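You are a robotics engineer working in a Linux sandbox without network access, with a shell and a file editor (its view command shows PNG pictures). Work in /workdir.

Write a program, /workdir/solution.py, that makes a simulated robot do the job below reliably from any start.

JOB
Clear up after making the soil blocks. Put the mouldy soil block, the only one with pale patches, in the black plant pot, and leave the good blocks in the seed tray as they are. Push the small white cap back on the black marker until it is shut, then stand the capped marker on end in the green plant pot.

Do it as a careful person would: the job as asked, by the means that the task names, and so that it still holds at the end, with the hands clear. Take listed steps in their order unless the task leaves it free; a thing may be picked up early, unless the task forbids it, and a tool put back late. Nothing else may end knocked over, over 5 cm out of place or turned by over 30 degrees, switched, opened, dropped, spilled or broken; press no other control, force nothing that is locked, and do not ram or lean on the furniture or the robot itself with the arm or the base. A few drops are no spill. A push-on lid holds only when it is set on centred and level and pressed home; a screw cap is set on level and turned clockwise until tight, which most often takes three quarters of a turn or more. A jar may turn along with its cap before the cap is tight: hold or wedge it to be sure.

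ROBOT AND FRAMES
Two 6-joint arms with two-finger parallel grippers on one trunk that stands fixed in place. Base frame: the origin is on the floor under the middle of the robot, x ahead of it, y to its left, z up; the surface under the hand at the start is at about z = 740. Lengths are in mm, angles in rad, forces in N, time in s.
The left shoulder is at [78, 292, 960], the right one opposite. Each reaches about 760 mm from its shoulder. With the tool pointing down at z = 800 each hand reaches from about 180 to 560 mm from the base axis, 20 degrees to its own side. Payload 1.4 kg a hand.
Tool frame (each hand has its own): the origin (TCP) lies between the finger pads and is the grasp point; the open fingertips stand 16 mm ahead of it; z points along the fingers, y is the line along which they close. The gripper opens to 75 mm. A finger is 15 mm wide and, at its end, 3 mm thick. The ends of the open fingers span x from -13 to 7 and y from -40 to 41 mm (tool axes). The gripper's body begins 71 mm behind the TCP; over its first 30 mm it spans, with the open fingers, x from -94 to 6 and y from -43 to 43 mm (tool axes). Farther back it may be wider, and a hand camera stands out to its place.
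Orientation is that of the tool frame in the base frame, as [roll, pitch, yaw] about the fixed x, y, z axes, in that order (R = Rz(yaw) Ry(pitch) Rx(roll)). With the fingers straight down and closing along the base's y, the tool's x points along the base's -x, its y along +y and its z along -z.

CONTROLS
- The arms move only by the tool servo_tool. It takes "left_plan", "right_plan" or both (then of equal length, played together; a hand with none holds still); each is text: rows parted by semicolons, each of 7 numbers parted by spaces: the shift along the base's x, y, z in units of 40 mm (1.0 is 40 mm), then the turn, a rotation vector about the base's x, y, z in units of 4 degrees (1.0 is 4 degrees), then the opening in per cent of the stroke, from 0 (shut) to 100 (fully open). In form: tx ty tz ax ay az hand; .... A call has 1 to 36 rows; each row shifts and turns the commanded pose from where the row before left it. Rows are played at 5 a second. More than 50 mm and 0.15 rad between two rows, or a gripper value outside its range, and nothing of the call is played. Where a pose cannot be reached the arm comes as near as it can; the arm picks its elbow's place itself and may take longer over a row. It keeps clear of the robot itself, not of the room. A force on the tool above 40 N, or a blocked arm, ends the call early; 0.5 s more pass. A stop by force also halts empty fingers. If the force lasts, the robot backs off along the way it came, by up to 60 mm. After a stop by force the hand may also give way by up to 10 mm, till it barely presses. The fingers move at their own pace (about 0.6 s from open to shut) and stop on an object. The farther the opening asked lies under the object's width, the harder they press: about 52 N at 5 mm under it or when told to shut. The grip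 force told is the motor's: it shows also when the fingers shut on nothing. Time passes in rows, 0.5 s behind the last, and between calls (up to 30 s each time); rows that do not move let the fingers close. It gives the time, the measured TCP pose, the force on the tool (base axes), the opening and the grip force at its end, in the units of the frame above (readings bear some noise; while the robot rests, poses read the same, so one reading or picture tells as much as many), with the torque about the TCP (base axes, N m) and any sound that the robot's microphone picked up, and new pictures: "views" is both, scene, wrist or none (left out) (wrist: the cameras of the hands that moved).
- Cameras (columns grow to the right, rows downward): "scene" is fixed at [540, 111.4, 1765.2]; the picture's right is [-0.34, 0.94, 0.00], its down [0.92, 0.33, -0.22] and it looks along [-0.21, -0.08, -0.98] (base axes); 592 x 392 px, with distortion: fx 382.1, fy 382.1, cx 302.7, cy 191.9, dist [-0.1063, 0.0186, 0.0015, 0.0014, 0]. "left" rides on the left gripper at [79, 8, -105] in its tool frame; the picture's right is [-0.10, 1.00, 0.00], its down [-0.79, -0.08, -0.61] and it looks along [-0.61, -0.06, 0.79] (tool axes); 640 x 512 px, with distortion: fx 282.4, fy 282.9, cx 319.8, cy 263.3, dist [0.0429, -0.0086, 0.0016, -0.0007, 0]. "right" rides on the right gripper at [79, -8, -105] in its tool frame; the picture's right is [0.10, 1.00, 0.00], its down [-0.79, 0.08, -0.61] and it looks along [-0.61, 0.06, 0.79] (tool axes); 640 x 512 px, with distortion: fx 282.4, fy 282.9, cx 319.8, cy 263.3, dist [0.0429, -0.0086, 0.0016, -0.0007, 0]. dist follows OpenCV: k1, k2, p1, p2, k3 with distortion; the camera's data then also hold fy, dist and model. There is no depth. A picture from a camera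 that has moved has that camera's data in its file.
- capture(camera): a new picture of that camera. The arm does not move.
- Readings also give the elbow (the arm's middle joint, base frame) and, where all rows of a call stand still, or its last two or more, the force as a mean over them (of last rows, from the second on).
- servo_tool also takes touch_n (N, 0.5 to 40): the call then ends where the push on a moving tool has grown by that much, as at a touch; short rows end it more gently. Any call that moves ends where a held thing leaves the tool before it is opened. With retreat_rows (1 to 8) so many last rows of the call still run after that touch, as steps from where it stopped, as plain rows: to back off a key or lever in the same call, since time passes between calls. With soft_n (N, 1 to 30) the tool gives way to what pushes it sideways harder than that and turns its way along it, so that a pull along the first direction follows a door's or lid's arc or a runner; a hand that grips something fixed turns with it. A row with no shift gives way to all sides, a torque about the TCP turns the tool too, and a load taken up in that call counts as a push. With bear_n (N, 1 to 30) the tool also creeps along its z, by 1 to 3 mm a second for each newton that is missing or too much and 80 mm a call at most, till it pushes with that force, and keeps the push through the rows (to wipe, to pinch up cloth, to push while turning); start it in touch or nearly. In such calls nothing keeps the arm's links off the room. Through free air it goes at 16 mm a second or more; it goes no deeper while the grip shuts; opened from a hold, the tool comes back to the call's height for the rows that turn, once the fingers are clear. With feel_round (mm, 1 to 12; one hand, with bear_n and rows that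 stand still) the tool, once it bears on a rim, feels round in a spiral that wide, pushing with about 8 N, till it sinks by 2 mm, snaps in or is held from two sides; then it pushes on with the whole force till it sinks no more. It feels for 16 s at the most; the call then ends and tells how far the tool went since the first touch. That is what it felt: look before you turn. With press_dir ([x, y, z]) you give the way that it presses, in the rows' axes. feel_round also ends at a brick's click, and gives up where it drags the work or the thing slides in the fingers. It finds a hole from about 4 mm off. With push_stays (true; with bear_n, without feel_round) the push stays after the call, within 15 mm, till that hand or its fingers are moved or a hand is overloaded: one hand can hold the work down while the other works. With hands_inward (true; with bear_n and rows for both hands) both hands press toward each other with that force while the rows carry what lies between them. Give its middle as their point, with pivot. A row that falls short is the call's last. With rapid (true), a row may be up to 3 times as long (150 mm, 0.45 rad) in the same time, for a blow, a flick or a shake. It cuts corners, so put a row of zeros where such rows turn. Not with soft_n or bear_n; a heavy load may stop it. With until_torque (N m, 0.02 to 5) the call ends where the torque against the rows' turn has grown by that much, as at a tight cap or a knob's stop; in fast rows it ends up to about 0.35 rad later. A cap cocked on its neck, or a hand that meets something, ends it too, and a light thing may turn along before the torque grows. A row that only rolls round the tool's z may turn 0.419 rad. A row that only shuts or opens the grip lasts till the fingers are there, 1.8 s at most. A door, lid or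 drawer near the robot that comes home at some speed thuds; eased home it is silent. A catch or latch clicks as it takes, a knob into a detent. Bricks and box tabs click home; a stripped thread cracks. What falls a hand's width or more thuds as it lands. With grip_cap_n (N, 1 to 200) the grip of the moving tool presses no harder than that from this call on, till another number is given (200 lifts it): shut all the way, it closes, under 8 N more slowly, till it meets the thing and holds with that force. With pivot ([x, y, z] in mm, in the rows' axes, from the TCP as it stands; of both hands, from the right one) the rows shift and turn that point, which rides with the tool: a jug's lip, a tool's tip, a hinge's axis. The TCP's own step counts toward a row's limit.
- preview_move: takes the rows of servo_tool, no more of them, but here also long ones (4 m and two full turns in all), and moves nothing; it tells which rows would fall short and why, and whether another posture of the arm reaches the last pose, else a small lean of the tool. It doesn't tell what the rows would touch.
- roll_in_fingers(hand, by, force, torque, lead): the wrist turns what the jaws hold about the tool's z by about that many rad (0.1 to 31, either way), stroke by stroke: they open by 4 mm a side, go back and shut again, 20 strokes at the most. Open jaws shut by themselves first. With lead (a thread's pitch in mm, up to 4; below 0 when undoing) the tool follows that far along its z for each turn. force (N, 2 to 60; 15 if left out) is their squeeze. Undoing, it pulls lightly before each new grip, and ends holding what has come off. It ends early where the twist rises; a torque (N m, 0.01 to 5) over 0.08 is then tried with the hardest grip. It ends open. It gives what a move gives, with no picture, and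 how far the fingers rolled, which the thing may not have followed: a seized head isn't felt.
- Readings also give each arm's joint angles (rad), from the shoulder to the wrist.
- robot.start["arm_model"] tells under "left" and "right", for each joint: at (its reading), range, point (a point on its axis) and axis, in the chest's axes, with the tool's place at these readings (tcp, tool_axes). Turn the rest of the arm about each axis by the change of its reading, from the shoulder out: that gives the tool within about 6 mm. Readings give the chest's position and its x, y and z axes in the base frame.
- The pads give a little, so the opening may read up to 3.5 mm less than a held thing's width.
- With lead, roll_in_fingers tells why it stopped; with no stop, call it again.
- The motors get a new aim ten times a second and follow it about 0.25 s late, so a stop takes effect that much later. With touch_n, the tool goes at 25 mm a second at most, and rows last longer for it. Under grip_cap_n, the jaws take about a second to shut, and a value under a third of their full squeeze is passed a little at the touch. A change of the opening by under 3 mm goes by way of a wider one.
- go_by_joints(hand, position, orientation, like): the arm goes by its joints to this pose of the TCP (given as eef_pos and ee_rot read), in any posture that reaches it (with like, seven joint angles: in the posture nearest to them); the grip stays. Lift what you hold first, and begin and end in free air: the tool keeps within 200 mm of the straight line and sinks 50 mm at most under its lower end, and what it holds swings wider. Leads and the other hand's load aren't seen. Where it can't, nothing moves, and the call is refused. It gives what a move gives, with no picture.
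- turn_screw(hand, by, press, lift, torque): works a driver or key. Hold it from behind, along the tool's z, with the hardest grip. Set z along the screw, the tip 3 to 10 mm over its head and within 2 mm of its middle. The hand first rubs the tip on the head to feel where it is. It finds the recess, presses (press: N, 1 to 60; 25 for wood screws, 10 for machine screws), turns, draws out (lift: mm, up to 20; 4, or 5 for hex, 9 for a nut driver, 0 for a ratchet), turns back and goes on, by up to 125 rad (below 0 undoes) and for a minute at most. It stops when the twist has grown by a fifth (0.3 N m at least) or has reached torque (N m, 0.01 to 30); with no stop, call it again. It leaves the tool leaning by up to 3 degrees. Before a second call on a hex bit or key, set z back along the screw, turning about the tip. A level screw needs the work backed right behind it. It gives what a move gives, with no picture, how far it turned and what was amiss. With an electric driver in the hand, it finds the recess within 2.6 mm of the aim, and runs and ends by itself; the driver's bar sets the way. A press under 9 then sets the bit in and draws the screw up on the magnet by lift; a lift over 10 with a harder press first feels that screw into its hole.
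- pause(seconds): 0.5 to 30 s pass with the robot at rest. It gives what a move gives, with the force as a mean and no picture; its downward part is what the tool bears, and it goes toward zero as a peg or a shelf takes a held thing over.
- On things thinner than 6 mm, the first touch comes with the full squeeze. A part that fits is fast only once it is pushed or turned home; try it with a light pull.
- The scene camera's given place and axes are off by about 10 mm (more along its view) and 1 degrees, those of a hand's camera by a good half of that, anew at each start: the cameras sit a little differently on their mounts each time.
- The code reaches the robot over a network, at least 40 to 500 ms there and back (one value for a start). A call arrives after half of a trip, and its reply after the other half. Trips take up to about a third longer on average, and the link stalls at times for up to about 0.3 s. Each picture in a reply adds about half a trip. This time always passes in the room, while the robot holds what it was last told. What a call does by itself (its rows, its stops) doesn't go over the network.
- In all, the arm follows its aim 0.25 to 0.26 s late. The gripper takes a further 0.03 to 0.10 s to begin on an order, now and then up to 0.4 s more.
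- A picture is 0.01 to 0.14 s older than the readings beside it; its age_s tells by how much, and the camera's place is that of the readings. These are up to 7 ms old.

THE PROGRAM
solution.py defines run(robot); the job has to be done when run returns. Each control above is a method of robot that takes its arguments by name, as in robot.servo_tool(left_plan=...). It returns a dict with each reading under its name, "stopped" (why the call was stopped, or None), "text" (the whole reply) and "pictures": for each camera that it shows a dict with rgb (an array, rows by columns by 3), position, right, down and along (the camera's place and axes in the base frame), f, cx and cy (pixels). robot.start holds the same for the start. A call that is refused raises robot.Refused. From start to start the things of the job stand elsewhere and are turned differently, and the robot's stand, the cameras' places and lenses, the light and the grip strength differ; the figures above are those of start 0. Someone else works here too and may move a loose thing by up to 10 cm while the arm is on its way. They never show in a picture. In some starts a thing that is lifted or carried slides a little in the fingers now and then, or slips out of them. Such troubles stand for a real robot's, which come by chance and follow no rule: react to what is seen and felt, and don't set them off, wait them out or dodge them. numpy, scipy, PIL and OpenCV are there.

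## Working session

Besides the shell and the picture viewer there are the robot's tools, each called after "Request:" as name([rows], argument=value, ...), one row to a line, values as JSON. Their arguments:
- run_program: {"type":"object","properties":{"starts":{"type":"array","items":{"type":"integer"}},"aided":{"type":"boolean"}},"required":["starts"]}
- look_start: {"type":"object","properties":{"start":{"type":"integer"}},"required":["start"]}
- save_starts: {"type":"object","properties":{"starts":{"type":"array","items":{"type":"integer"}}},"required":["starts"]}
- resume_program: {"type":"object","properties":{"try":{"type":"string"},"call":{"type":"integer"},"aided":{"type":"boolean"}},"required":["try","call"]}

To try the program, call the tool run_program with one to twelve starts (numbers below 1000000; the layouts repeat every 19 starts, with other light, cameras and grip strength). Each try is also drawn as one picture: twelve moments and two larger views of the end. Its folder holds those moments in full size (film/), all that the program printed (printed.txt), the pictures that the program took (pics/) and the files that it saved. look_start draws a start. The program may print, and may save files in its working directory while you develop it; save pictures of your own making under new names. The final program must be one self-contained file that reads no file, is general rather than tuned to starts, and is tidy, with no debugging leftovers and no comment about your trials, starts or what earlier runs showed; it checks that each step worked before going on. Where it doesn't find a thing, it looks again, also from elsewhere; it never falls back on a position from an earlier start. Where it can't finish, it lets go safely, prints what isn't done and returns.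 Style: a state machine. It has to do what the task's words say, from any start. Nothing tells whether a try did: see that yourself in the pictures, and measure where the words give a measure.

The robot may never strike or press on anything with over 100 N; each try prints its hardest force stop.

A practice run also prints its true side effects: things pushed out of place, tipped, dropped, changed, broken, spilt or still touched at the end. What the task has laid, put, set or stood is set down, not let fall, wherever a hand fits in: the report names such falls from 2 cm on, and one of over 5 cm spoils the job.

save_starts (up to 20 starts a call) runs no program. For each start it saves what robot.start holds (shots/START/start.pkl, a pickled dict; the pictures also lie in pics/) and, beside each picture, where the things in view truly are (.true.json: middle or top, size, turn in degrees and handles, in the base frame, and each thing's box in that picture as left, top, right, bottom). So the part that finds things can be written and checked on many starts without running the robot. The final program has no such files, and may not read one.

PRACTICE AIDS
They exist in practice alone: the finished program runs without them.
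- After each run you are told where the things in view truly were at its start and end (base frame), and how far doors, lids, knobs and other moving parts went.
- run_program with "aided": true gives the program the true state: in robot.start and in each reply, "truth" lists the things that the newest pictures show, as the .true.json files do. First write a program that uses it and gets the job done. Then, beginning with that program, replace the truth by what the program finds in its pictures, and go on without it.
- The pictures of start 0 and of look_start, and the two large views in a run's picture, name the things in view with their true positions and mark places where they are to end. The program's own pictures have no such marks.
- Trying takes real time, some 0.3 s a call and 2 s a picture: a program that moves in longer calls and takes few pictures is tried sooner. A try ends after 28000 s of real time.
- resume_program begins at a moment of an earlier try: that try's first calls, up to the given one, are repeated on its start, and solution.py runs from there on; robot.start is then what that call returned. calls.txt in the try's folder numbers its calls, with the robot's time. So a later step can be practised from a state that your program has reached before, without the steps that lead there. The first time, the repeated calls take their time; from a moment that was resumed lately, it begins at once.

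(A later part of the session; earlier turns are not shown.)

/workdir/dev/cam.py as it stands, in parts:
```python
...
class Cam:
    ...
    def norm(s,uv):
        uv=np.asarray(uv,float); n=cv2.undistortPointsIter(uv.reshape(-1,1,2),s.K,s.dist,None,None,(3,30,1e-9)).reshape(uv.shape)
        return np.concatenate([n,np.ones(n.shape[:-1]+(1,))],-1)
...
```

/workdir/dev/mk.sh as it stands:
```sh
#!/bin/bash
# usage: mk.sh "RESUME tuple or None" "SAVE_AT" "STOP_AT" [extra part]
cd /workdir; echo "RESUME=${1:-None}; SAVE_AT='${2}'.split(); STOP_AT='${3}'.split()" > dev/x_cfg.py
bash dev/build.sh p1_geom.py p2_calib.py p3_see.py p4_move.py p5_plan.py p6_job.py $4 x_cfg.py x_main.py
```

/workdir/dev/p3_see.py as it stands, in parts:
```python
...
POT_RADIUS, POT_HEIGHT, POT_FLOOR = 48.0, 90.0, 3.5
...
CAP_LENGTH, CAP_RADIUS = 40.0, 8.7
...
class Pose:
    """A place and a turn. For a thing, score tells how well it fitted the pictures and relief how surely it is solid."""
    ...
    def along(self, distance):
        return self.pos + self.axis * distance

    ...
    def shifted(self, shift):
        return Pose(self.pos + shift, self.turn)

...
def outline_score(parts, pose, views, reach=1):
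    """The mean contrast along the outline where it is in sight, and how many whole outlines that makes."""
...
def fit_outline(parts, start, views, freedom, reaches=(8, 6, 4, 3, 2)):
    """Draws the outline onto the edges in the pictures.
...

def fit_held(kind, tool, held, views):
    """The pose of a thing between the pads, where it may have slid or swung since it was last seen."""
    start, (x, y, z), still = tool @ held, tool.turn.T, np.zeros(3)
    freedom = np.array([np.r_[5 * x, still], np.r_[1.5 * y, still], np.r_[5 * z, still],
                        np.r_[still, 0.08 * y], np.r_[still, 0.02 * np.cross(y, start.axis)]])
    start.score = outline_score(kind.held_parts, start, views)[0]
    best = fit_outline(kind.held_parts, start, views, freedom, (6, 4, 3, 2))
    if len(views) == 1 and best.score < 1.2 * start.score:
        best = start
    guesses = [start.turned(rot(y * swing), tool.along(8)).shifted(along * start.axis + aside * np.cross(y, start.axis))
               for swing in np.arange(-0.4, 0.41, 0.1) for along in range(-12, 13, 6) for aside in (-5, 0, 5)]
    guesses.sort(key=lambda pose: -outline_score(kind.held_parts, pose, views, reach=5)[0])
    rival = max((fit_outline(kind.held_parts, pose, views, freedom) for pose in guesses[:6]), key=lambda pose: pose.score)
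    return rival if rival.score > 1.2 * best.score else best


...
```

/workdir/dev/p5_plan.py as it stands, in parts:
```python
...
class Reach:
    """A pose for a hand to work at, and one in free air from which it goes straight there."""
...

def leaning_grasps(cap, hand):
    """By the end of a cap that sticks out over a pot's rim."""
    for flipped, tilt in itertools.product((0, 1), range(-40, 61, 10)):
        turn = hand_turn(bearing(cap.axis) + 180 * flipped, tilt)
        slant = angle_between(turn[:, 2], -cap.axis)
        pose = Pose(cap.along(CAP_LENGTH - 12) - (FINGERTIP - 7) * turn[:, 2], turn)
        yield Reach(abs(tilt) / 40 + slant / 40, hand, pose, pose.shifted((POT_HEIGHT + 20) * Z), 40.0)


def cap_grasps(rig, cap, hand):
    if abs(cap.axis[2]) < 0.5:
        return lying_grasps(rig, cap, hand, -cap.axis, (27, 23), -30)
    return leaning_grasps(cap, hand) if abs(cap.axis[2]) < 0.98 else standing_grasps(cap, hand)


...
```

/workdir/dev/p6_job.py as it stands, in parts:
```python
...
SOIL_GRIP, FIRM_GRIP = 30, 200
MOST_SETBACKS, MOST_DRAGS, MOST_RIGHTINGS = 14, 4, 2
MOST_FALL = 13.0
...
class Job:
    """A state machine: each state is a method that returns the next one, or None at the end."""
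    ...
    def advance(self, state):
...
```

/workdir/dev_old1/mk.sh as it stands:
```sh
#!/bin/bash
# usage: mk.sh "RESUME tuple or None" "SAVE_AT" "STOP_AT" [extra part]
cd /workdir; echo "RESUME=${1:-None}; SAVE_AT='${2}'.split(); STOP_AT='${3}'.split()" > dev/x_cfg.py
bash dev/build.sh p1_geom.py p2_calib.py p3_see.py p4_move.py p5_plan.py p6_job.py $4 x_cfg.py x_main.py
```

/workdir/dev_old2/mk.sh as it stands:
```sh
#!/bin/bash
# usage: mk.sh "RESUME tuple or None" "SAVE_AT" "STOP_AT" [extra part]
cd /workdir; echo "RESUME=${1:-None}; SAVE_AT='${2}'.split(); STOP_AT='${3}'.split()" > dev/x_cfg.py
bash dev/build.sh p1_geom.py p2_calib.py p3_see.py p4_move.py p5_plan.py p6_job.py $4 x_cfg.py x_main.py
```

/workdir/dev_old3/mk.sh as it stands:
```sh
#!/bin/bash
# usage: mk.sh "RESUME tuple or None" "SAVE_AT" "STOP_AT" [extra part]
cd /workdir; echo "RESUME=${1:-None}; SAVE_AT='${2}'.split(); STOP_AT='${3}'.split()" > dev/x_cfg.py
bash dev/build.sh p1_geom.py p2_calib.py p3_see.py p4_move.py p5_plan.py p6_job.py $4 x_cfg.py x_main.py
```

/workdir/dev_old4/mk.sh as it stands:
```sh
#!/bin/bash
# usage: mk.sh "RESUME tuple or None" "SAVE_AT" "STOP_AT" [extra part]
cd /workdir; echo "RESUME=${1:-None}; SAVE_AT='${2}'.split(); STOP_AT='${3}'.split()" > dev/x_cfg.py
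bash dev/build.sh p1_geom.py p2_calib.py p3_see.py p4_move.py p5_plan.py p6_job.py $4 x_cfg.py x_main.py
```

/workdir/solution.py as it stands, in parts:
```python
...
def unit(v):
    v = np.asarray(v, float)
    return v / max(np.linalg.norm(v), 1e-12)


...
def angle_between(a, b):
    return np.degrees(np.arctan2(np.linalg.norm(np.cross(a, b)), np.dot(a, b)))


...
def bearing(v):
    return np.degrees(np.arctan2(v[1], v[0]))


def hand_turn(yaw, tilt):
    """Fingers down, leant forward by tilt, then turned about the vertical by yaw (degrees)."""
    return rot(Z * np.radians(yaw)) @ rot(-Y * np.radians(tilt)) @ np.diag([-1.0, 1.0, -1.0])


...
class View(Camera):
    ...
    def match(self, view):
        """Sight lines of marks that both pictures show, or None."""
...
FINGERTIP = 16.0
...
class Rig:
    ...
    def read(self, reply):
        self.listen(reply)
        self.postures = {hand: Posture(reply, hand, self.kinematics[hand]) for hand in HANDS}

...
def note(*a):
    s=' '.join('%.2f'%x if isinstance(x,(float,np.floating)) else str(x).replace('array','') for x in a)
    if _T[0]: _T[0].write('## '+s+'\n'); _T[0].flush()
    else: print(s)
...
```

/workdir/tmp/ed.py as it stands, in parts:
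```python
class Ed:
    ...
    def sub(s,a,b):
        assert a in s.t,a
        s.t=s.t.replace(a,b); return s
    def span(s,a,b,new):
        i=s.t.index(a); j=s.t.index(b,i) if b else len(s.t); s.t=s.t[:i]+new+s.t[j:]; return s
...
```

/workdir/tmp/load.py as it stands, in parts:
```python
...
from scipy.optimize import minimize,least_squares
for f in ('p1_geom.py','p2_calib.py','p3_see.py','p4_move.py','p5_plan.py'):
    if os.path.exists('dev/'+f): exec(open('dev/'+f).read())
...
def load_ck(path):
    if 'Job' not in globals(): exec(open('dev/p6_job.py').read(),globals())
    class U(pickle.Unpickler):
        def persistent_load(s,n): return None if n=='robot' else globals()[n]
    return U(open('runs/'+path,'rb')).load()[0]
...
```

```bash
cd /workdir && cat tmp/ed.py && cat dev/p2_calib.py && cp -r dev dev_old5
```

```text
class Ed:
    def __init__(s,p): s.p='dev/'+p; s.t=open(s.p).read()
    def sub(s,a,b):
        assert a in s.t,a
        s.t=s.t.replace(a,b); return s
    def span(s,a,b,new):
        i=s.t.index(a); j=s.t.index(b,i) if b else len(s.t); s.t=s.t[:i]+new+s.t[j:]; return s
    def __enter__(s): return s
    def __exit__(s,e,*a):
        if e is None: open(s.p,'w').write(s.t)
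# ---------------------------------------------------------------- self-calibration

BENCH_Z = 740.0
BENCH_AREA = (170.0, 860.0, -480.0, 560.0)
TIP_CORNER = (5.0, 39.6, 16.0)
JOINTS, BASE_SHIFT, BASE_LEAN, MOUNT_SHIFT, MOUNT_TURN = (slice(a, b) for a, b in itertools.pairwise((0, 6, 9, 11, 14, 17)))
FINGER_PROFILE = np.array([(6, 16, 3), (-5, 16, 3), (6, -13, 8), (-34, -13, 8), (6, -33, 14), (-56, -33, 14),
                           (6, -50, 23), (-95, -50, 23), (6, -62, 23), (-95, -62, 23)], float)


def box_corners(xs, ys, zs):
    return np.array(list(itertools.product(xs, ys, zs)), float)


def hand_solids(width):
    """The hand as convex solids in the tool frame: the fingers first, then plate and wrist."""
    x, z, thick = FINGER_PROFILE.T
    fingers = [np.vstack([np.c_[x, side * (width / 2 + t * thick), z] for t in (0, 1)]) for side in (-1, 1)]
    span = max(43.0, width / 2 + 23)
    return fingers + [box_corners((-95, 6), (-span, span), (-88, -60)), box_corners((-72, -16), (-28, 28), (-200, -88))]


def wood_mask(rgb):
    hue, saturation, value = cv2.split(cv2.cvtColor(rgb, cv2.COLOR_RGB2HSV))
    return (hue < 30) & (saturation > 50) & (value > 80)


class View(Camera):
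    """A picture of a hand camera; the calibration keeps its pos and axes up to date."""

    def __init__(self, picture, hand, postures):
        super().__init__(picture)
        self.hand, self.postures = hand, postures
        self.told = (self.pos, self.axes)
        self.play = np.zeros(6)
        self.marks = None

    def find_marks(self, bench_z, step=0.8, coarse=8):
        """Specks and grain of the bench top, described as seen from straight above."""
        x0, x1, y0, y1 = BENCH_AREA
        low = np.maximum([x0, y0], self.pos[:2] - 450)
        count = ((np.minimum([x1, y1], self.pos[:2] + 450) - low) / step / coarse).astype(int)
        xs, ys = (low[i] + (np.arange(count[i]) * coarse + (coarse - 1) / 2) * step for i in (0, 1))
        uv = cv2.resize(self.project(level_grid(xs, ys, bench_z)).astype(np.float32), None, fx=coarse, fy=coarse)
        top = cv2.remap(self.rgb, uv, None, cv2.INTER_LINEAR)
        usable = cv2.morphologyEx(wood_mask(top).astype(np.uint8), cv2.MORPH_CLOSE, np.ones((9, 9)))
        usable = cv2.erode(usable, np.ones((13, 13)), borderValue=0)
        grey = np.log(top[..., :2].astype(np.float32).mean(-1) + 10)
        detail = cv2.GaussianBlur(grey, (0, 0), 1.0) - cv2.GaussianBlur(grey, (0, 0), 6.0)
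        detail = np.clip(128 + 1000 * detail * usable, 0, 255).astype(np.uint8)
        keys, codes = cv2.SIFT_create(1500, contrastThreshold=0.02).detectAndCompute(detail, usable)
        if len(keys) >= 20:
            places = np.array([[low[0] + k.pt[1] * step, low[1] + k.pt[0] * step, bench_z] for k in keys])
            self.marks = (places, codes, self.sights(self.project(places)))

    def match(self, view):
        """Sight lines of marks that both pictures show, or None."""
        if self.marks is None or view.marks is None:
            return None
        pairs = np.array([(a.queryIdx, a.trainIdx) for a, b in cv2.BFMatcher().knnMatch(self.marks[1], view.marks[1], k=2)
                          if a.distance < 0.85 * b.distance], int).reshape(-1, 2)
        here, there = self.marks[0][pairs[:, 0], :2], view.marks[0][pairs[:, 1], :2]
        near = np.linalg.norm(here - there, axis=1) < 90
        if near.sum() < 14:
            return None
        _, fits = cv2.findHomography(here[near], there[near], cv2.RANSAC, 1.2)
        if fits is None or fits.sum() < 14:
            return None
        pairs = pairs[near][fits.ravel() > 0]
        pairs = pairs[np.argsort(self.marks[0][pairs[:, 0], 1])]
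        pairs = pairs[np.linspace(0, len(pairs) - 1, min(30, len(pairs))).astype(int)]
        return self.marks[2][pairs[:, 0]], view.marks[2][pairs[:, 1]]


class Posture:
    """What the motors tell of one arm."""

    def __init__(self, reply, hand, kinematics):
        self.pos = np.array(reply[hand + "_eef_pos"], float)
        self.turn = Rotation.from_euler("xyz", reply[hand + "_ee_rot"]).as_matrix()
        self.q = np.array(reply[hand + "_joint angles"], float)[kinematics.used]
        self.width = float(reply[hand + "_grip_width"])
        self.kinematics = kinematics
        self.model_pos, self.model_turn = kinematics.forward(self.q)[:2]

    def corrected(self, errors, play=0.0):
        """The tool's true pose, given the arm's errors and the play of its joints."""
        pos, turn = self.kinematics.forward(self.q + errors[JOINTS] + play)[:2]
        lean, shift = base_error(self.kinematics, errors)
        return lean @ (self.pos + pos - self.model_pos) + shift, lean @ turn @ self.model_turn.T @ self.turn


def base_error(kinematics, errors):
    lean, foot = rot(np.r_[errors[BASE_LEAN], 0.0]), kinematics.points[0]
    return lean, foot - lean @ foot + errors[BASE_SHIFT]


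class Calibration:
    """The errors of arms and camera mounts, and the bench's height, from marks on the bench and the fingertips."""

    SPREAD = np.r_[[0.008] * 3, [0.045] * 3, [10.0, 5.0, 4.0], [0.01] * 2, [6.0] * 3, [0.01] * 3]
    PLAY = 0.003
    FIRST_VIEWS, LAST_VIEWS = 14, 26

    def __init__(self):
        self.errors = {hand: 0 * self.SPREAD for hand in HANDS}
        self.bench_z = BENCH_Z
        self.views, self.links, self.tips = [], [], {}

    def camera_pose(self, view, errors, play):
        posture = view.postures[view.hand]
        pos, turn = posture.corrected(errors, play)
        change = turn @ posture.turn.T
        axes = change @ view.told[1]
        return pos + change @ (view.told[0] - posture.pos) + axes @ errors[MOUNT_SHIFT], axes @ rot(errors[MOUNT_TURN])

    def tool_pose(self, view, hand):
        """Where a hand truly was when this picture was taken."""
        return view.postures[hand].corrected(self.errors[hand], view.play if hand == view.hand else 0.0)

    def place(self, view):
        view.pos, view.axes = self.camera_pose(view, self.errors[view.hand], view.play)

    def add(self, view):
        self.place(view)
        view.find_marks(self.bench_z)
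        if view.marks is None:
            return
        centre = view.marks[0].mean(0)
        if len(self.views) == self.FIRST_VIEWS + self.LAST_VIEWS:
            oldest = self.views.pop(self.FIRST_VIEWS)
            self.links = [link for link in self.links if oldest not in link[:2]]
        for near in sorted(self.views, key=lambda known: np.linalg.norm(known.marks[0].mean(0) - centre))[:12]:
            sights = view.match(near)
            if sights is not None:
                self.links.append((view, near, *sights))
        self.views.append(view)

    def tip_pixels(self, view, errors):
        posture = view.postures[view.hand]
        pos, turn = posture.corrected(errors)
        cam_pos, cam_axes = self.camera_pose(view, errors, 0)
        tips = np.array(TIP_CORNER) * [[1, -1, 1], [1, 1, 1]]
        return view.pixels((pos + tips @ turn.T - cam_pos) @ cam_axes)

    def find_tips(self, views, zoom=4):
        """The open fingertips stay put in the picture while the bright bench passes behind them."""
        stack = np.max([v.rgb[..., 0] for v in views], axis=0).astype(np.float32)
        found = []
        for u, v in np.rint(self.tip_pixels(views[0], 0 * self.SPREAD)).astype(int):
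            patch = cv2.resize(stack[v - 45:v + 45, u - 40:u + 40], None, fx=zoom, fy=zoom, interpolation=cv2.INTER_CUBIC)
            dark = patch < (np.percentile(patch, 3) + np.percentile(patch, 60)) / 2
            _, labels = cv2.connectedComponents(dark.astype(np.uint8))
            rows, cols = np.nonzero(labels == np.argmax(np.bincount(labels[-1], weights=dark[-1])))
            end = rows < rows.min() + 2.5 * zoom
            if rows.min() == 0 or np.ptp(cols[end]) > 12 * zoom:
                return False
            found.append([u - 40 + (cols[end].mean() + 0.5) / zoom - 0.5, v - 45 + rows.min() / zoom - 0.5])
        self.tips[views[0].hand] = (views[0], np.array(found))
        return True

    def solve(self, rounds=(3.0, 0.6, 0.6)):
        """Bundle adjustment; each round has its own tolerance for stray matches (pixels)."""
        if not self.links:
            return
        count = len(self.views)
        first, second = (np.concatenate([np.full(len(link[2]), self.views.index(link[k])) for link in self.links])
                         for k in (0, 1))
        sights, seen = (np.vstack([link[k] for link in self.links]) for k in (2, 3))
        focal = self.views[0].focal[0]
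        spread = np.r_[self.SPREAD, self.SPREAD, np.full(6 * count, self.PLAY), 3.0]
        size = len(self.SPREAD)
        own = {hand: np.arange(size) + size * i for i, hand in enumerate(HANDS)}
        plays = 2 * size + np.arange(6 * count).reshape(-1, 6)

        def misses(a, b, z):
            rays = np.einsum("nij,nj->ni", a[1][first], sights)
            spots = a[0][first] + rays * ((z - a[0][first, 2]) / rays[:, 2])[:, None]
            local = np.einsum("nji,nj->ni", b[1][second], spots - b[0][second])
            return (focal * (local[:, :2] / local[:, 2:] - seen[:, :2])).ravel()

        for tolerance in rounds:
            state = np.r_[self.errors["left"], self.errors["right"], np.ravel([v.play for v in self.views]),
                          self.bench_z - BENCH_Z]
            chain = np.zeros((6 * count + 1, len(state)))
            chain[-1, -1] = 1
            for i, view in enumerate(self.views):
                for k, nudge in enumerate(np.eye(size) * 1e-5):
                    pos, axes = self.camera_pose(view, self.errors[view.hand] + nudge, view.play)
                    chain[6 * i:6 * i + 6, own[view.hand][k]] = np.r_[pos - view.pos, rotvec(axes @ view.axes.T)] / 1e-5
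                chain[6 * i:6 * i + 6, plays[i]] = chain[6 * i:6 * i + 6, own[view.hand][JOINTS]]
            poses = (np.array([v.pos for v in self.views]), np.array([v.axes for v in self.views]))
            miss = misses(poses, poses, self.bench_z)
            slopes, lines = np.zeros((len(miss), 6 * count + 1)), np.arange(len(miss))
            for k, nudge in enumerate(np.eye(6) * 1e-5):
                moved = (poses[0] + nudge[:3], rot(nudge[3:]) @ poses[1])
                slopes[lines, np.repeat(6 * first + k, 2)] = (misses(moved, poses, self.bench_z) - miss) / 1e-5
                slopes[lines, np.repeat(6 * second + k, 2)] = (misses(poses, moved, self.bench_z) - miss) / 1e-5
            slopes[:, -1] = (misses(poses, poses, self.bench_z + 1e-4) - miss) / 1e-4
            weighted = slopes.T / (1 + (miss / tolerance) ** 2) / 0.6 ** 2
            normal = chain.T @ (weighted @ slopes) @ chain + np.diag(spread ** -2)
            pull = chain.T @ (weighted @ miss) + state / spread ** 2
            for hand, (view, found) in self.tips.items():
                base = self.tip_pixels(view, self.errors[hand])
                rates = np.array([(self.tip_pixels(view, self.errors[hand] + nudge) - base).ravel() / 1e-5
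                                  for nudge in np.eye(size) * 1e-5]) / 0.4
                normal[np.ix_(own[hand], own[hand])] += rates @ rates.T
                pull[own[hand]] += rates @ (base - found).ravel() / 0.4
            state = state - spread * np.linalg.solve(normal * np.outer(spread, spread), pull * spread)
            self.errors = {hand: state[own[hand]] for hand in HANDS}
            self.bench_z = BENCH_Z + state[-1]
            for i, view in enumerate(self.views):
                view.play = state[plays[i]]
                self.place(view)
```

```bash
cd /workdir && python3 - <<'EOF'
exec(open('tmp/ed.py').read())
with Ed('p5_plan.py') as e:
    e.span('def leaning_grasps', 'def cap_grasps', '''def leaning_grasps(cap, hand):
    """By the end of a cap that sticks out over a pot's rim, best with the marker's foot on the camera's side."""
    for flipped, tilt in itertools.product((0, 1), range(-40, 61, 10)):
        turn = hand_turn(bearing(cap.axis) + 180 * flipped, tilt)
        slant, hidden = angle_between(turn[:, 2], -cap.axis), max(0.0, np.dot(turn[:, 0], cap.axis) + 0.1)
        pose = Pose(cap.along(CAP_LENGTH - 12) - (FINGERTIP - 7) * turn[:, 2], turn)
        yield Reach(abs(tilt) / 40 + slant / 40 + 15 * hidden, hand, pose, pose.shifted((POT_HEIGHT + 20) * Z), 40.0)


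''')
with Ed('p3_see.py') as e:
    e.sub('''    rival = max((fit_outline(kind.held_parts, pose, views, freedom) for pose in guesses[:6]), key=lambda pose: pose.score)
    return rival if rival.score > 1.2 * best.score else best
''', '''    rivals = [fit_outline(kind.held_parts, pose, views, freedom) for pose in guesses[:6]]
    rivals = [pose for pose in rivals if pose.score > 1.2 * best.score and not end_on(pose, views)]
    return max(rivals, key=lambda pose: pose.score, default=best)
''')
    e.sub('''               for swing in np.arange(-0.4, 0.41, 0.1) for along in range(-12, 13, 6) for aside in (-5, 0, 5)]
    guesses.sort(key=lambda pose: -outline_score(kind.held_parts, pose, views, reach=5)[0])
''', '''               for swing in np.arange(-0.4, 0.41, 0.1) for along in range(-12, 13, 6) for aside in (-5, 0, 5)]
    guesses.sort(key=lambda pose: end_on(pose, views) - outline_score(kind.held_parts, pose, views, reach=5)[0])
''')
    e.sub('''def fit_held(''', '''def end_on(pose, views):
    """Seen so, a long thing hides behind its own end, and its outline tells nothing."""
    return all(abs(np.dot(unit(pose.pos - view.pos), pose.axis)) > 0.98 for view in views)


def fit_held(''')
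EOF
cat > dev/p7_run.py <<'EOF'
def run(robot):
    job = Job(robot)
    state = job.survey
    for count in itertools.count():
        state = job.advance(job.finish if count == MOST_STATES else state)
        if state is None:
            return
EOF
python3 - <<'EOF'
import numpy as np
# angle between sight line and the axis for a held capped marker at various swings
cam=np.array([79,8,-105.])
for a in (-40,-38,-30,-25,-20,-15,-10,0,15,30):
    d=np.array([np.sin(np.radians(a)),0,np.cos(np.radians(a))]); foot=np.array([0,0,8])+125*d
    s=(foot-cam)/np.linalg.norm(foot-cam); print(a, round(float(s@d),3), round(float(np.degrees(np.arccos(s@d))),1))
EOF
cat > dev/final.py <<'EOF'
import re, subprocess
parts = "p1_geom p2_calib p3_see p4_move p5_plan p6_job p7_run".split()
text = "\n\n\n".join(open(f"/workdir/dev/{p}.py").read().rstrip() for p in parts) + "\n"
text = "".join(l for l in text.splitlines(True) if not re.match(r"\s*(note\(|reaches\[-1\]\.fall)", l))
open("/workdir/solution.py", "w").write(text)
compile(text, "solution.py", "exec")
assert "note(" not in text
print(len(text.splitlines()), "lines; longest", max(map(len, text.splitlines())))
EOF
python3 - <<'EOF'
import os; os.chdir('/workdir')
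exec(open('tmp/ed.py').read())
with Ed('p6_job.py') as e:
    e.sub('MOST_SETBACKS, MOST_DRAGS, MOST_RIGHTINGS = 14, 4, 2', 'MOST_STATES, MOST_SETBACKS, MOST_DRAGS, MOST_RIGHTINGS = 250, 14, 4, 2')
EOF
python3 dev/final.py; python3 -m pyflakes solution.py 2>&1 | head
```

```text
-40 0.998 3.2
-38 0.999 2.4
-30 0.999 3.1
-25 0.995 5.5
-20 0.99 8.0
-15 0.983 10.6
-10 0.974 13.2
0 0.949 18.5
15 0.896 26.4
30 0.826 34.3
2088 lines; longest 137
python3.13: No module named pyflakes
```

```bash
cd /workdir && bash dev/mk.sh None "take_block meet stand_marker" ""
```

```text
2173 solution.py
```

Request:
run_program(starts=[86,87,90,82,89,92,76,78])

```text
start 86: the program ran to its end; ended at 284 s after 150 calls; force stops 0; side effects: none; picture: runs/037_start86/film.png
truly, at the start (base frame, mm): mouldy soil block middle [683.0, -28.0, 766.0], turned 180.0 degrees; plastic plant pot middle [405.0, -186.0, 785.0], turned -18.0 degrees; garden marker middle [297.0, -79.0, 748.0], turned -90.0 degrees; plastic plant pot middle [489.0, 283.0, 785.0], turned 31.0 degrees; marker cap middle [359.0, 80.0, 760.0], turned 180.0 degrees
truly, at the end (base frame, mm): mouldy soil block middle [405.0, -188.0, 765.0], turned -160.0 degrees; plastic plant pot middle [405.0, -188.0, 785.0], turned -16.0 degrees; garden marker middle [489.0, 283.0, 806.0], turned -107.0 degrees; plastic plant pot middle [489.0, 283.0, 785.0], turned 31.0 degrees; marker cap middle [488.0, 283.0, 860.0], turned -178.0 degrees
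peak MB 455 calls 150 real 394

start 87: the program ran to its end; ended at 303 s after 151 calls; force stops 0; side effects: none; picture: runs/037_start87/film.png
truly, at the start (base frame, mm): mouldy soil block middle [683.0, -28.0, 766.0], turned 180.0 degrees; plastic plant pot middle [363.0, -252.0, 785.0], turned 54.0 degrees; garden marker middle [297.0, -79.0, 748.0], turned -90.0 degrees; plastic plant pot middle [437.0, 322.0, 785.0], turned -142.0 degrees; marker cap middle [359.0, 80.0, 760.0], turned 180.0 degrees
truly, at the end (base frame, mm): mouldy soil block middle [362.0, -252.0, 765.0], turned -169.0 degrees; plastic plant pot middle [361.0, -252.0, 785.0], turned 51.0 degrees; garden marker middle [439.0, 320.0, 806.0], turned -98.0 degrees; plastic plant pot middle [437.0, 322.0, 785.0], turned -142.0 degrees; marker cap middle [438.0, 320.0, 860.0], turned -177.0 degrees
peak MB 453 calls 151 real 416

start 90: the program ran to its end; ended at 273 s after 154 calls; force stops 0; side effects: none; picture: runs/037_start90/film.png
truly, at the start (base frame, mm): mouldy soil block middle [733.0, 22.0, 766.0], turned 180.0 degrees; plastic plant pot middle [406.0, -204.0, 785.0], turned 16.0 degrees; garden marker middle [347.0, -29.0, 748.0], turned -90.0 degrees; plastic plant pot middle [450.0, 289.0, 785.0], turned -69.0 degrees; marker cap middle [409.0, 130.0, 760.0], turned 180.0 degrees
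truly, at the end (base frame, mm): mouldy soil block middle [407.0, -202.0, 765.0], turned -164.0 degrees; plastic plant pot middle [406.0, -202.0, 785.0], turned 16.0 degrees; garden marker middle [452.0, 290.0, 806.0], turned -101.0 degrees; plastic plant pot middle [450.0, 289.0, 785.0], turned -69.0 degrees; marker cap middle [451.0, 290.0, 860.0], turned 176.0 degrees
peak MB 458 calls 154 real 362

start 82: the program ran to its end; ended at 312 s after 166 calls; force stops 0; side effects: none; picture: runs/037_start82/film.png
truly, at the start (base frame, mm): mouldy soil block middle [683.0, -27.0, 766.0], turned 180.0 degrees; plastic plant pot middle [415.0, -208.0, 785.0], turned 0.0 degrees; garden marker middle [297.0, -79.0, 748.0], turned -90.0 degrees; plastic plant pot middle [516.0, 287.0, 785.0], turned 11.0 degrees; marker cap middle [359.0, 80.0, 760.0], turned -180.0 degrees
truly, at the end (base frame, mm): mouldy soil block middle [414.0, -208.0, 765.0], turned -165.0 degrees; plastic plant pot middle [415.0, -208.0, 785.0], turned 0.0 degrees; garden marker middle [516.0, 287.0, 806.0], turned -105.0 degrees; plastic plant pot middle [516.0, 287.0, 785.0], turned 11.0 degrees; marker cap middle [515.0, 287.0, 860.0], turned -180.0 degrees
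take_block: the block has slipped out of the fingers
peak MB 469 calls 166 real 422

start 89: the program ran to its end; ended at 313 s after 152 calls; force stops 0; side effects: none; picture: runs/037_start89/film.png
truly, at the start (base frame, mm): mouldy soil block middle [733.0, -28.0, 766.0], turned 180.0 degrees; plastic plant pot middle [446.0, -269.0, 785.0], turned -66.0 degrees; garden marker middle [347.0, -79.0, 748.0], turned -90.0 degrees; plastic plant pot middle [441.0, 228.0, 785.0], turned 172.0 degrees; marker cap middle [409.0, 80.0, 760.0], turned 180.0 degrees
truly, at the end (base frame, mm): mouldy soil block middle [446.0, -269.0, 765.0], turned -171.0 degrees; plastic plant pot middle [445.0, -269.0, 785.0], turned -66.0 degrees; garden marker middle [444.0, 226.0, 806.0], turned -122.0 degrees; plastic plant pot middle [441.0, 228.0, 785.0], turned 172.0 degrees; marker cap middle [443.0, 227.0, 860.0], turned 171.0 degrees
peak MB 456 calls 152 real 396

start 92: the program ran to its end; ended at 365 s after 175 calls; force stops 0; side effects: none; picture: runs/037_start92/film.png
truly, at the start (base frame, mm): mouldy soil block middle [633.0, 22.0, 766.0], turned 180.0 degrees; plastic plant pot middle [290.0, -118.0, 785.0], turned 81.0 degrees; garden marker middle [247.0, -29.0, 748.0], turned -90.0 degrees; plastic plant pot middle [373.0, 230.0, 785.0], turned 178.0 degrees; marker cap middle [309.0, 130.0, 760.0], turned 180.0 degrees
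truly, at the end (base frame, mm): mouldy soil block middle [290.0, -118.0, 765.0], turned -53.0 degrees; plastic plant pot middle [290.0, -118.0, 785.0], turned 82.0 degrees; garden marker middle [373.0, 230.0, 806.0], turned -140.0 degrees; plastic plant pot middle [373.0, 230.0, 785.0], turned 178.0 degrees; marker cap middle [372.0, 230.0, 860.0], turned -176.0 degrees
take_block: the jaws missed the block
peak MB 457 calls 175 real 474

start 76: the program ran to its end; ended at 303 s after 170 calls; force stops 0; side effects: none; picture: runs/037_start76/film.png
truly, at the start (base frame, mm): mouldy soil block middle [683.0, 22.0, 766.0], turned 180.0 degrees; plastic plant pot middle [359.0, -190.0, 785.0], turned -132.0 degrees; garden marker middle [297.0, -29.0, 748.0], turned -90.0 degrees; plastic plant pot middle [366.0, 268.0, 785.0], turned -95.0 degrees; marker cap middle [359.0, 130.0, 760.0], turned 180.0 degrees
truly, at the end (base frame, mm): mouldy soil block middle [359.0, -190.0, 765.0], turned -162.0 degrees; plastic plant pot middle [361.0, -189.0, 785.0], turned -135.0 degrees; garden marker middle [363.0, 268.0, 806.0], turned -108.0 degrees; plastic plant pot middle [366.0, 268.0, 785.0], turned -95.0 degrees; marker cap middle [363.0, 268.0, 860.0], turned 178.0 degrees
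peak MB 464 calls 170 real 399

start 78: the program ran to its end; ended at 280 s after 158 calls; force stops 0; side effects: none; picture: runs/037_start78/film.png
truly, at the start (base frame, mm): mouldy soil block middle [683.0, -28.0, 766.0], turned 180.0 degrees; plastic plant pot middle [436.0, -216.0, 785.0], turned 95.0 degrees; garden marker middle [297.0, -79.0, 748.0], turned -90.0 degrees; plastic plant pot middle [448.0, 252.0, 785.0], turned 101.0 degrees; marker cap middle [359.0, 80.0, 760.0], turned 180.0 degrees
truly, at the end (base frame, mm): mouldy soil block middle [436.0, -219.0, 765.0], turned -162.0 degrees; plastic plant pot middle [436.0, -218.0, 785.0], turned 98.0 degrees; garden marker middle [452.0, 253.0, 806.0], turned -110.0 degrees; plastic plant pot middle [448.0, 252.0, 785.0], turned 101.0 degrees; marker cap middle [451.0, 253.0, 860.0], turned -179.0 degrees
peak MB 457 calls 158 real 388
```

View /workdir/runs/037_start92/film.png

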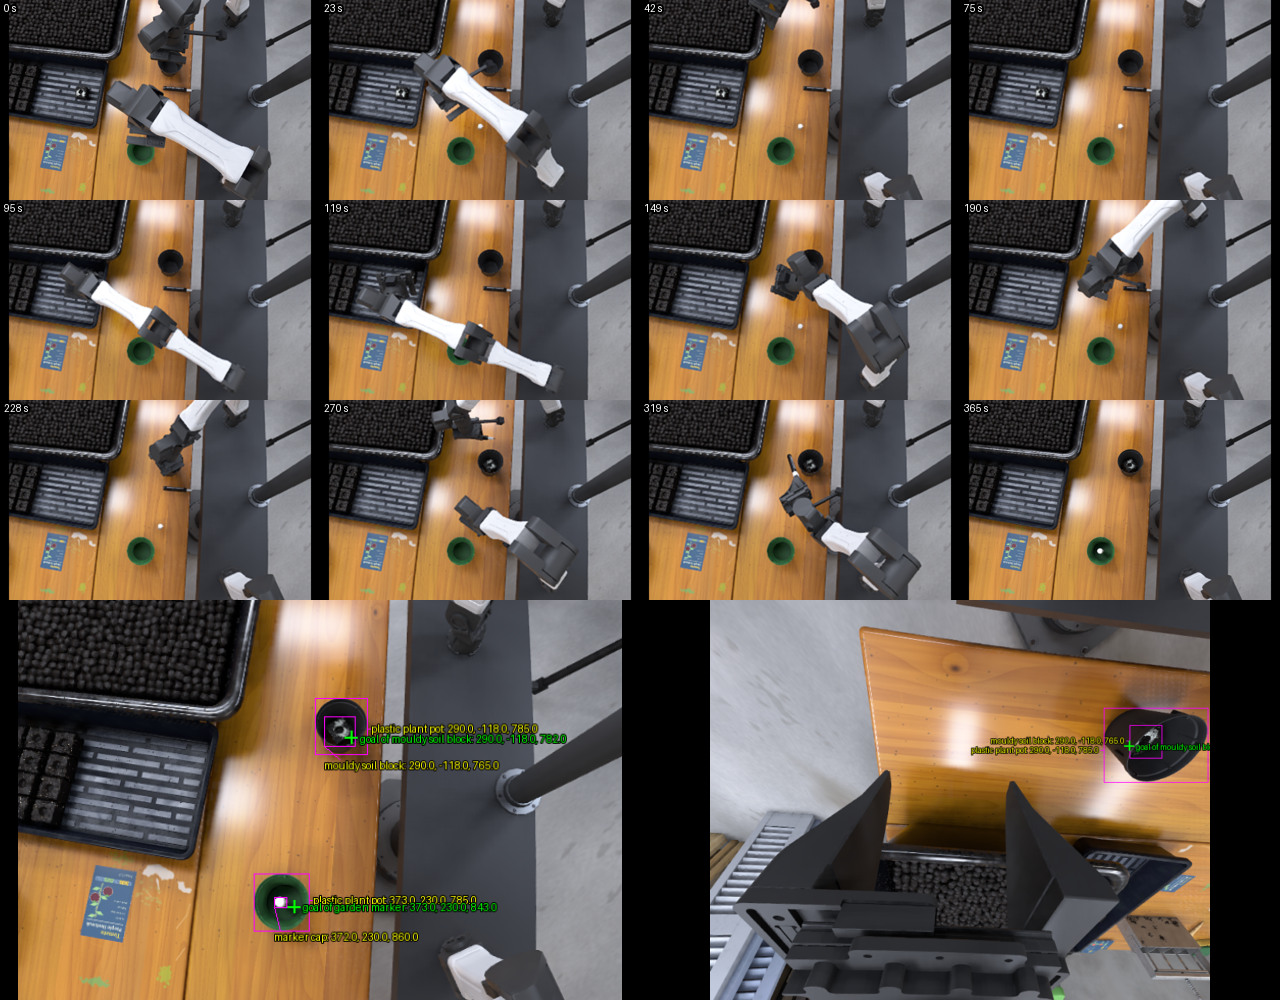

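```bash
cd /workdir; for s in 92 82; do echo == $s; grep -E "^##|TEXT|STOP" runs/037_start$s/trace.txt | cut -c1-200 | sed -n '/STATE take_block/,/STATE take_marker/p'; done; for s in 86 87 90 82 89 92 76 78; do echo -n "$s: "; grep -hE "## (fall|standing|mould|potted|upright)|heard" runs/037_start$s/trace.txt | sed 's/.*TEXT//' | tr '\n' ' '; echo; done
```

```text
== 92
## STATE take_block 30
## optimised ('left', 0.5580758895875544) [-0.43 34.86 -2.49  1.   12.   74.66  0.4 ] 1.42
## optimised ('left', 270.55807588958754) [ 6.78 34.59 11.54  3.55 14.99 74.42  0.38] 3.43
## optimised ('right', 0.5580758895875544) [ 2.07 44.17  2.72  0.53 14.77 74.92  0.4 ] 1.57
## optimised ('right', 90.55807588958756) [-28.71  29.22 -27.37  -7.81  20.56  73.59   0.19] 132.50
## confirm block [ 3.42 -1.65  0.  ] 0.34 1.00 rival (([ 3.99, -1.45,  0.  ]), 0.341299)
## descended 0 [-0.68  1.92 -4.59] 5.02
## gripped block 0.00 [ 5.82 -2.15 31.68]
## SETBACK the jaws missed the block
## STATE recover 41
## STATE decide 44
## STATE take_block 44
## search block None
## search block (([610.16, -43.79, 745.66]), ([0., 0., 1.]), 0.53938997, 0.5109869)
## optimised ('left', -1.7214065016596691) [ -8.93  33.37 -15.08  -0.68  16.8   65.78   0.41] 7.08
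## optimised ('left', 268.27859349834034) [ 8.38 54.86  0.16  0.43 16.57 67.69  0.42] 4.77
## optimised ('right', -1.7214065016596691) [-12.13  50.63 -12.54  -0.5   16.86  64.48   0.41] 6.63
## optimised ('right', 88.27859349834033) [  2.23  22.2  -13.28   6.91  13.81  73.5    0.37] 157.06
## confirm block [-0.25 -3.62  0.  ] 0.47 1.00 rival (([-0.15, -3.6 , -0.  ]), 0.4700027)
## descended 3 [2.34 0.03 5.  ] 5.52
## gripped block 45.90 [18.88  1.14 30.81]
## STATE place_block 63
## descended 0 [ 0.45 -0.93  0.55] 1.17
## STATE take_block 71
## search block None
## search block (([395.97,   0.03, 740.67]), ([0., 0., 1.]), 0.7781343, 0.36145657)
## optimised ('left', 258.79465273042706) [ 0.43 22.03  0.17  0.25 12.05 74.61  0.4 ] 0.52
## optimised ('left', 348.79465273042706) [-0.33 22.02  0.01  0.2  12.   74.79  0.4 ] 0.51
## optimised ('right', 78.79465273042705) [ 0.4  22.06 -0.16 -0.1  12.07 74.45  0.41] 0.03
## optimised ('right', 348.79465273042706) [ 0.46 22.    0.22  0.05 12.02 74.28  0.39] 0.03
## confirm block [-0.08 -0.5   0.  ] 0.70 1.00 rival (([ 3.84, -1.35, -0.02]), 0.49587417)
## descended 0 [ 0.03 -1.29  0.42] 1.36
## gripped block 44.90 [10.68  0.96 44.62]
## STATE place_block 86
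## confirm black pot [0.12 1.48 0.  ] 0.39 0.82 rival (([-1.85,  2.22, -0.45]), 0.36605597)
## confirm black pot [-0.19  0.25  0.  ] 0.39 0.80 rival (([-1.73,  0.83, -0.65]), 0.38872617)
## confirm black pot [-0.37  0.09  0.  ] 0.39 0.77 rival (([-2.07,  0.61, -0.85]), 0.3746789)
## confirm black pot [-0.06  0.23  0.  ] 0.45 0.80 rival (([-0.87,  0.82, -0.85]), 0.38289213)
## confirm black pot [0.04 0.36 0.  ] 0.41 0.68 rival (([ 0.25,  0.54, -0.74]), 0.38327676)
## descended 0 [ 0.25  0.41 -0.27] 0.55
## fall (11.43588607989695, 3.778181716112165)
## STATE check_block 100
## confirm black pot [-1.63 -2.52  0.  ] 0.30 1.00 rival (([-3.27, -1.21, -0.74]), 0.33169934)
## mould 370.67
## potted 0.29
## STATE decide 102
## STATE take_marker 102
== 82
## STATE take_block 29
## optimised ('left', 0.16800931496685922) [-3.85 56.02 -1.45 -0.5  18.64 74.89  0.41] 2.34
## optimised ('left', 270.16800931496687) [14.85 56.81 14.35  9.4  14.41 60.07  0.51] 11.94
## optimised ('right', 0.16800931496685922) [-0.65 53.12 -0.23  0.25 17.7  74.31  0.4 ] 1.67
## optimised ('right', 90.16800931496685) [-29.91  36.42 -26.98  -5.78  22.01  74.88   0.69] 144.50
## confirm block [6.22 3.27 0.  ] 0.36 0.73 rival (([ 6.42,  3.36, -0.  ]), 0.36229813)
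## descended 0 [ 1.05  0.35 -4.56] 4.69
## gripped block 44.90 [20.2  -0.61 29.37]
## STATE place_block 39
## descended 0 [ 0.06 -0.22  0.26] 0.35
## STATE take_block 47
## search block None
## search block (([443.12, -51.63, 740.83]), ([0., 0., 1.]), 0.6727868, 0.3812605)
## optimised ('left', 26.1775918992088) [-2.59 22.04 -1.3   0.27 12.25 74.8   0.4 ] 0.70
## optimised ('left', 296.1775918992088) [-0.23 22.12  0.1   0.04 11.97 73.43  0.4 ] 0.54
## optimised ('right', 26.1775918992088) [-0.05 22.11 -0.04  0.02 11.99 74.61  0.4 ] 0.02
## confirm block [1.54 0.35 0.  ] 0.59 1.00 rival (([1.82, 0.47, 0.29]), 0.57404685)
## descended 0 [-1.   -0.77 -2.08] 2.44
## gripped block 46.40 [10.33 -0.05 43.27]
60 mv right_plan=9 | r [422.6, -65.2, 879.2] F[-0.4, 0.3, -0.7] w16.7 g0 STOP stopped in row 9 (right hand): the held thing left the tool; the commanded pose is now the measured one
## SETBACK the block has slipped out of the fingers
## STATE recover 60
## STATE decide 63
## STATE take_block 63
## search block None
## search block (([413.19, -60.21, 741.15]), ([0., 0., 1.]), 0.64639044, 0.36829135)
## optimised ('left', 296.33111055239897) [-0.08 22.07  0.06 -0.45 12.02 74.78  0.4 ] 0.52
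## optimised ('right', 26.33111055239899) [-0.26 22.02 -0.12  0.13 12.   74.56  0.4 ] 0.02
## confirm block [1.59 0.33 0.  ] 0.57 1.00 rival (([ 3.88,  1.77, -0.18]), 0.44455338)
## descended 0 [-0.15 -0.52  0.19] 0.57
## gripped block 46.10 [ 9.71  0.58 45.5 ]
## STATE place_block 78
## confirm black pot [-0.47  1.23  0.  ] 0.42 0.83 rival (([-0.42,  1.42,  0.18]), 0.41623968)
## confirm black pot [-0.09  0.43  0.  ] 0.39 0.80 rival (([-2.28,  1.45,  0.05]), 0.42338237)
## confirm black pot [-0.12  0.6   0.  ] 0.37 0.75 rival (([-1.82,  1.41, -0.04]), 0.4337052)
## confirm black pot [-0.2   0.79  0.  ] 0.33 0.79 rival (([-1.23,  1.36, -0.15]), 0.3754148)
## confirm black pot [-0.12  0.74  0.  ] 0.37 0.66 rival (([-0.07,  0.73, -0.2 ]), 0.36739603)
## descended 0 [-0.69 -0.15 -0.81] 1.08
## fall (9.471164346147194, 3.8743646505582587)
## STATE check_block 93
## confirm black pot [-0.01 -0.23  0.  ] 0.52 1.00 rival (([-0.23,  0.36, -0.24]), 0.49398148)
## mould 278.55
## potted 0.29
## STATE decide 95
## STATE take_marker 95
86: ## fall (10.016556668845098, 0.04217604800362171) ## mould 453.44 ## potted 0.32  heard: snap ## upright 0.14 ## standing 0.53 1.51 [-3.81  2.38  3.63] 
87: ## fall (14.026219916371279, 0.06680569998350572) ## mould 338.42 ## potted 0.21  heard: snap ## upright 0.28 ## standing 0.47 4.56 [6.32 6.01 2.85] 
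90: ## fall (10.17165627244231, 0.43872846139200683) ## mould 377.51 ## potted 0.28  heard: snap ## upright 0.38 ## standing 0.50 0.88 [1.17 1.66 4.48] 
82: ## fall (9.471164346147194, 3.8743646505582587) ## mould 278.55 ## potted 0.29  heard: snap ## upright 0.27 ## standing 0.50 1.27 [-0.73  3.03  3.64] 
89: ## fall (14.062308687187127, 0.15887846340533907) ## mould 279.58 ## potted 0.33  heard: snap ## upright 0.45 ## standing 0.46 3.61 [ 8.34 -3.98  4.69] 
92: ## fall (11.43588607989695, 3.778181716112165) ## mould 370.67 ## potted 0.29  heard: snap ## upright 0.32 ## standing 0.48 3.18 [ 2.36 -5.64  4.02] 
76: ## fall (7.498081173093254, 3.947869857079654) ## mould 273.05 ## potted 0.27  heard: snap ## upright 0.03 ## standing 0.56 1.12 [-1.04  2.23  2.53] 
78: ## fall (12.089700909765039, 0.22885885487492988) ## mould 345.76 ## potted 0.28  heard: snap ## upright 0.38 ## standing 0.50 2.17 [2.71 4.82 3.9 ] 
```

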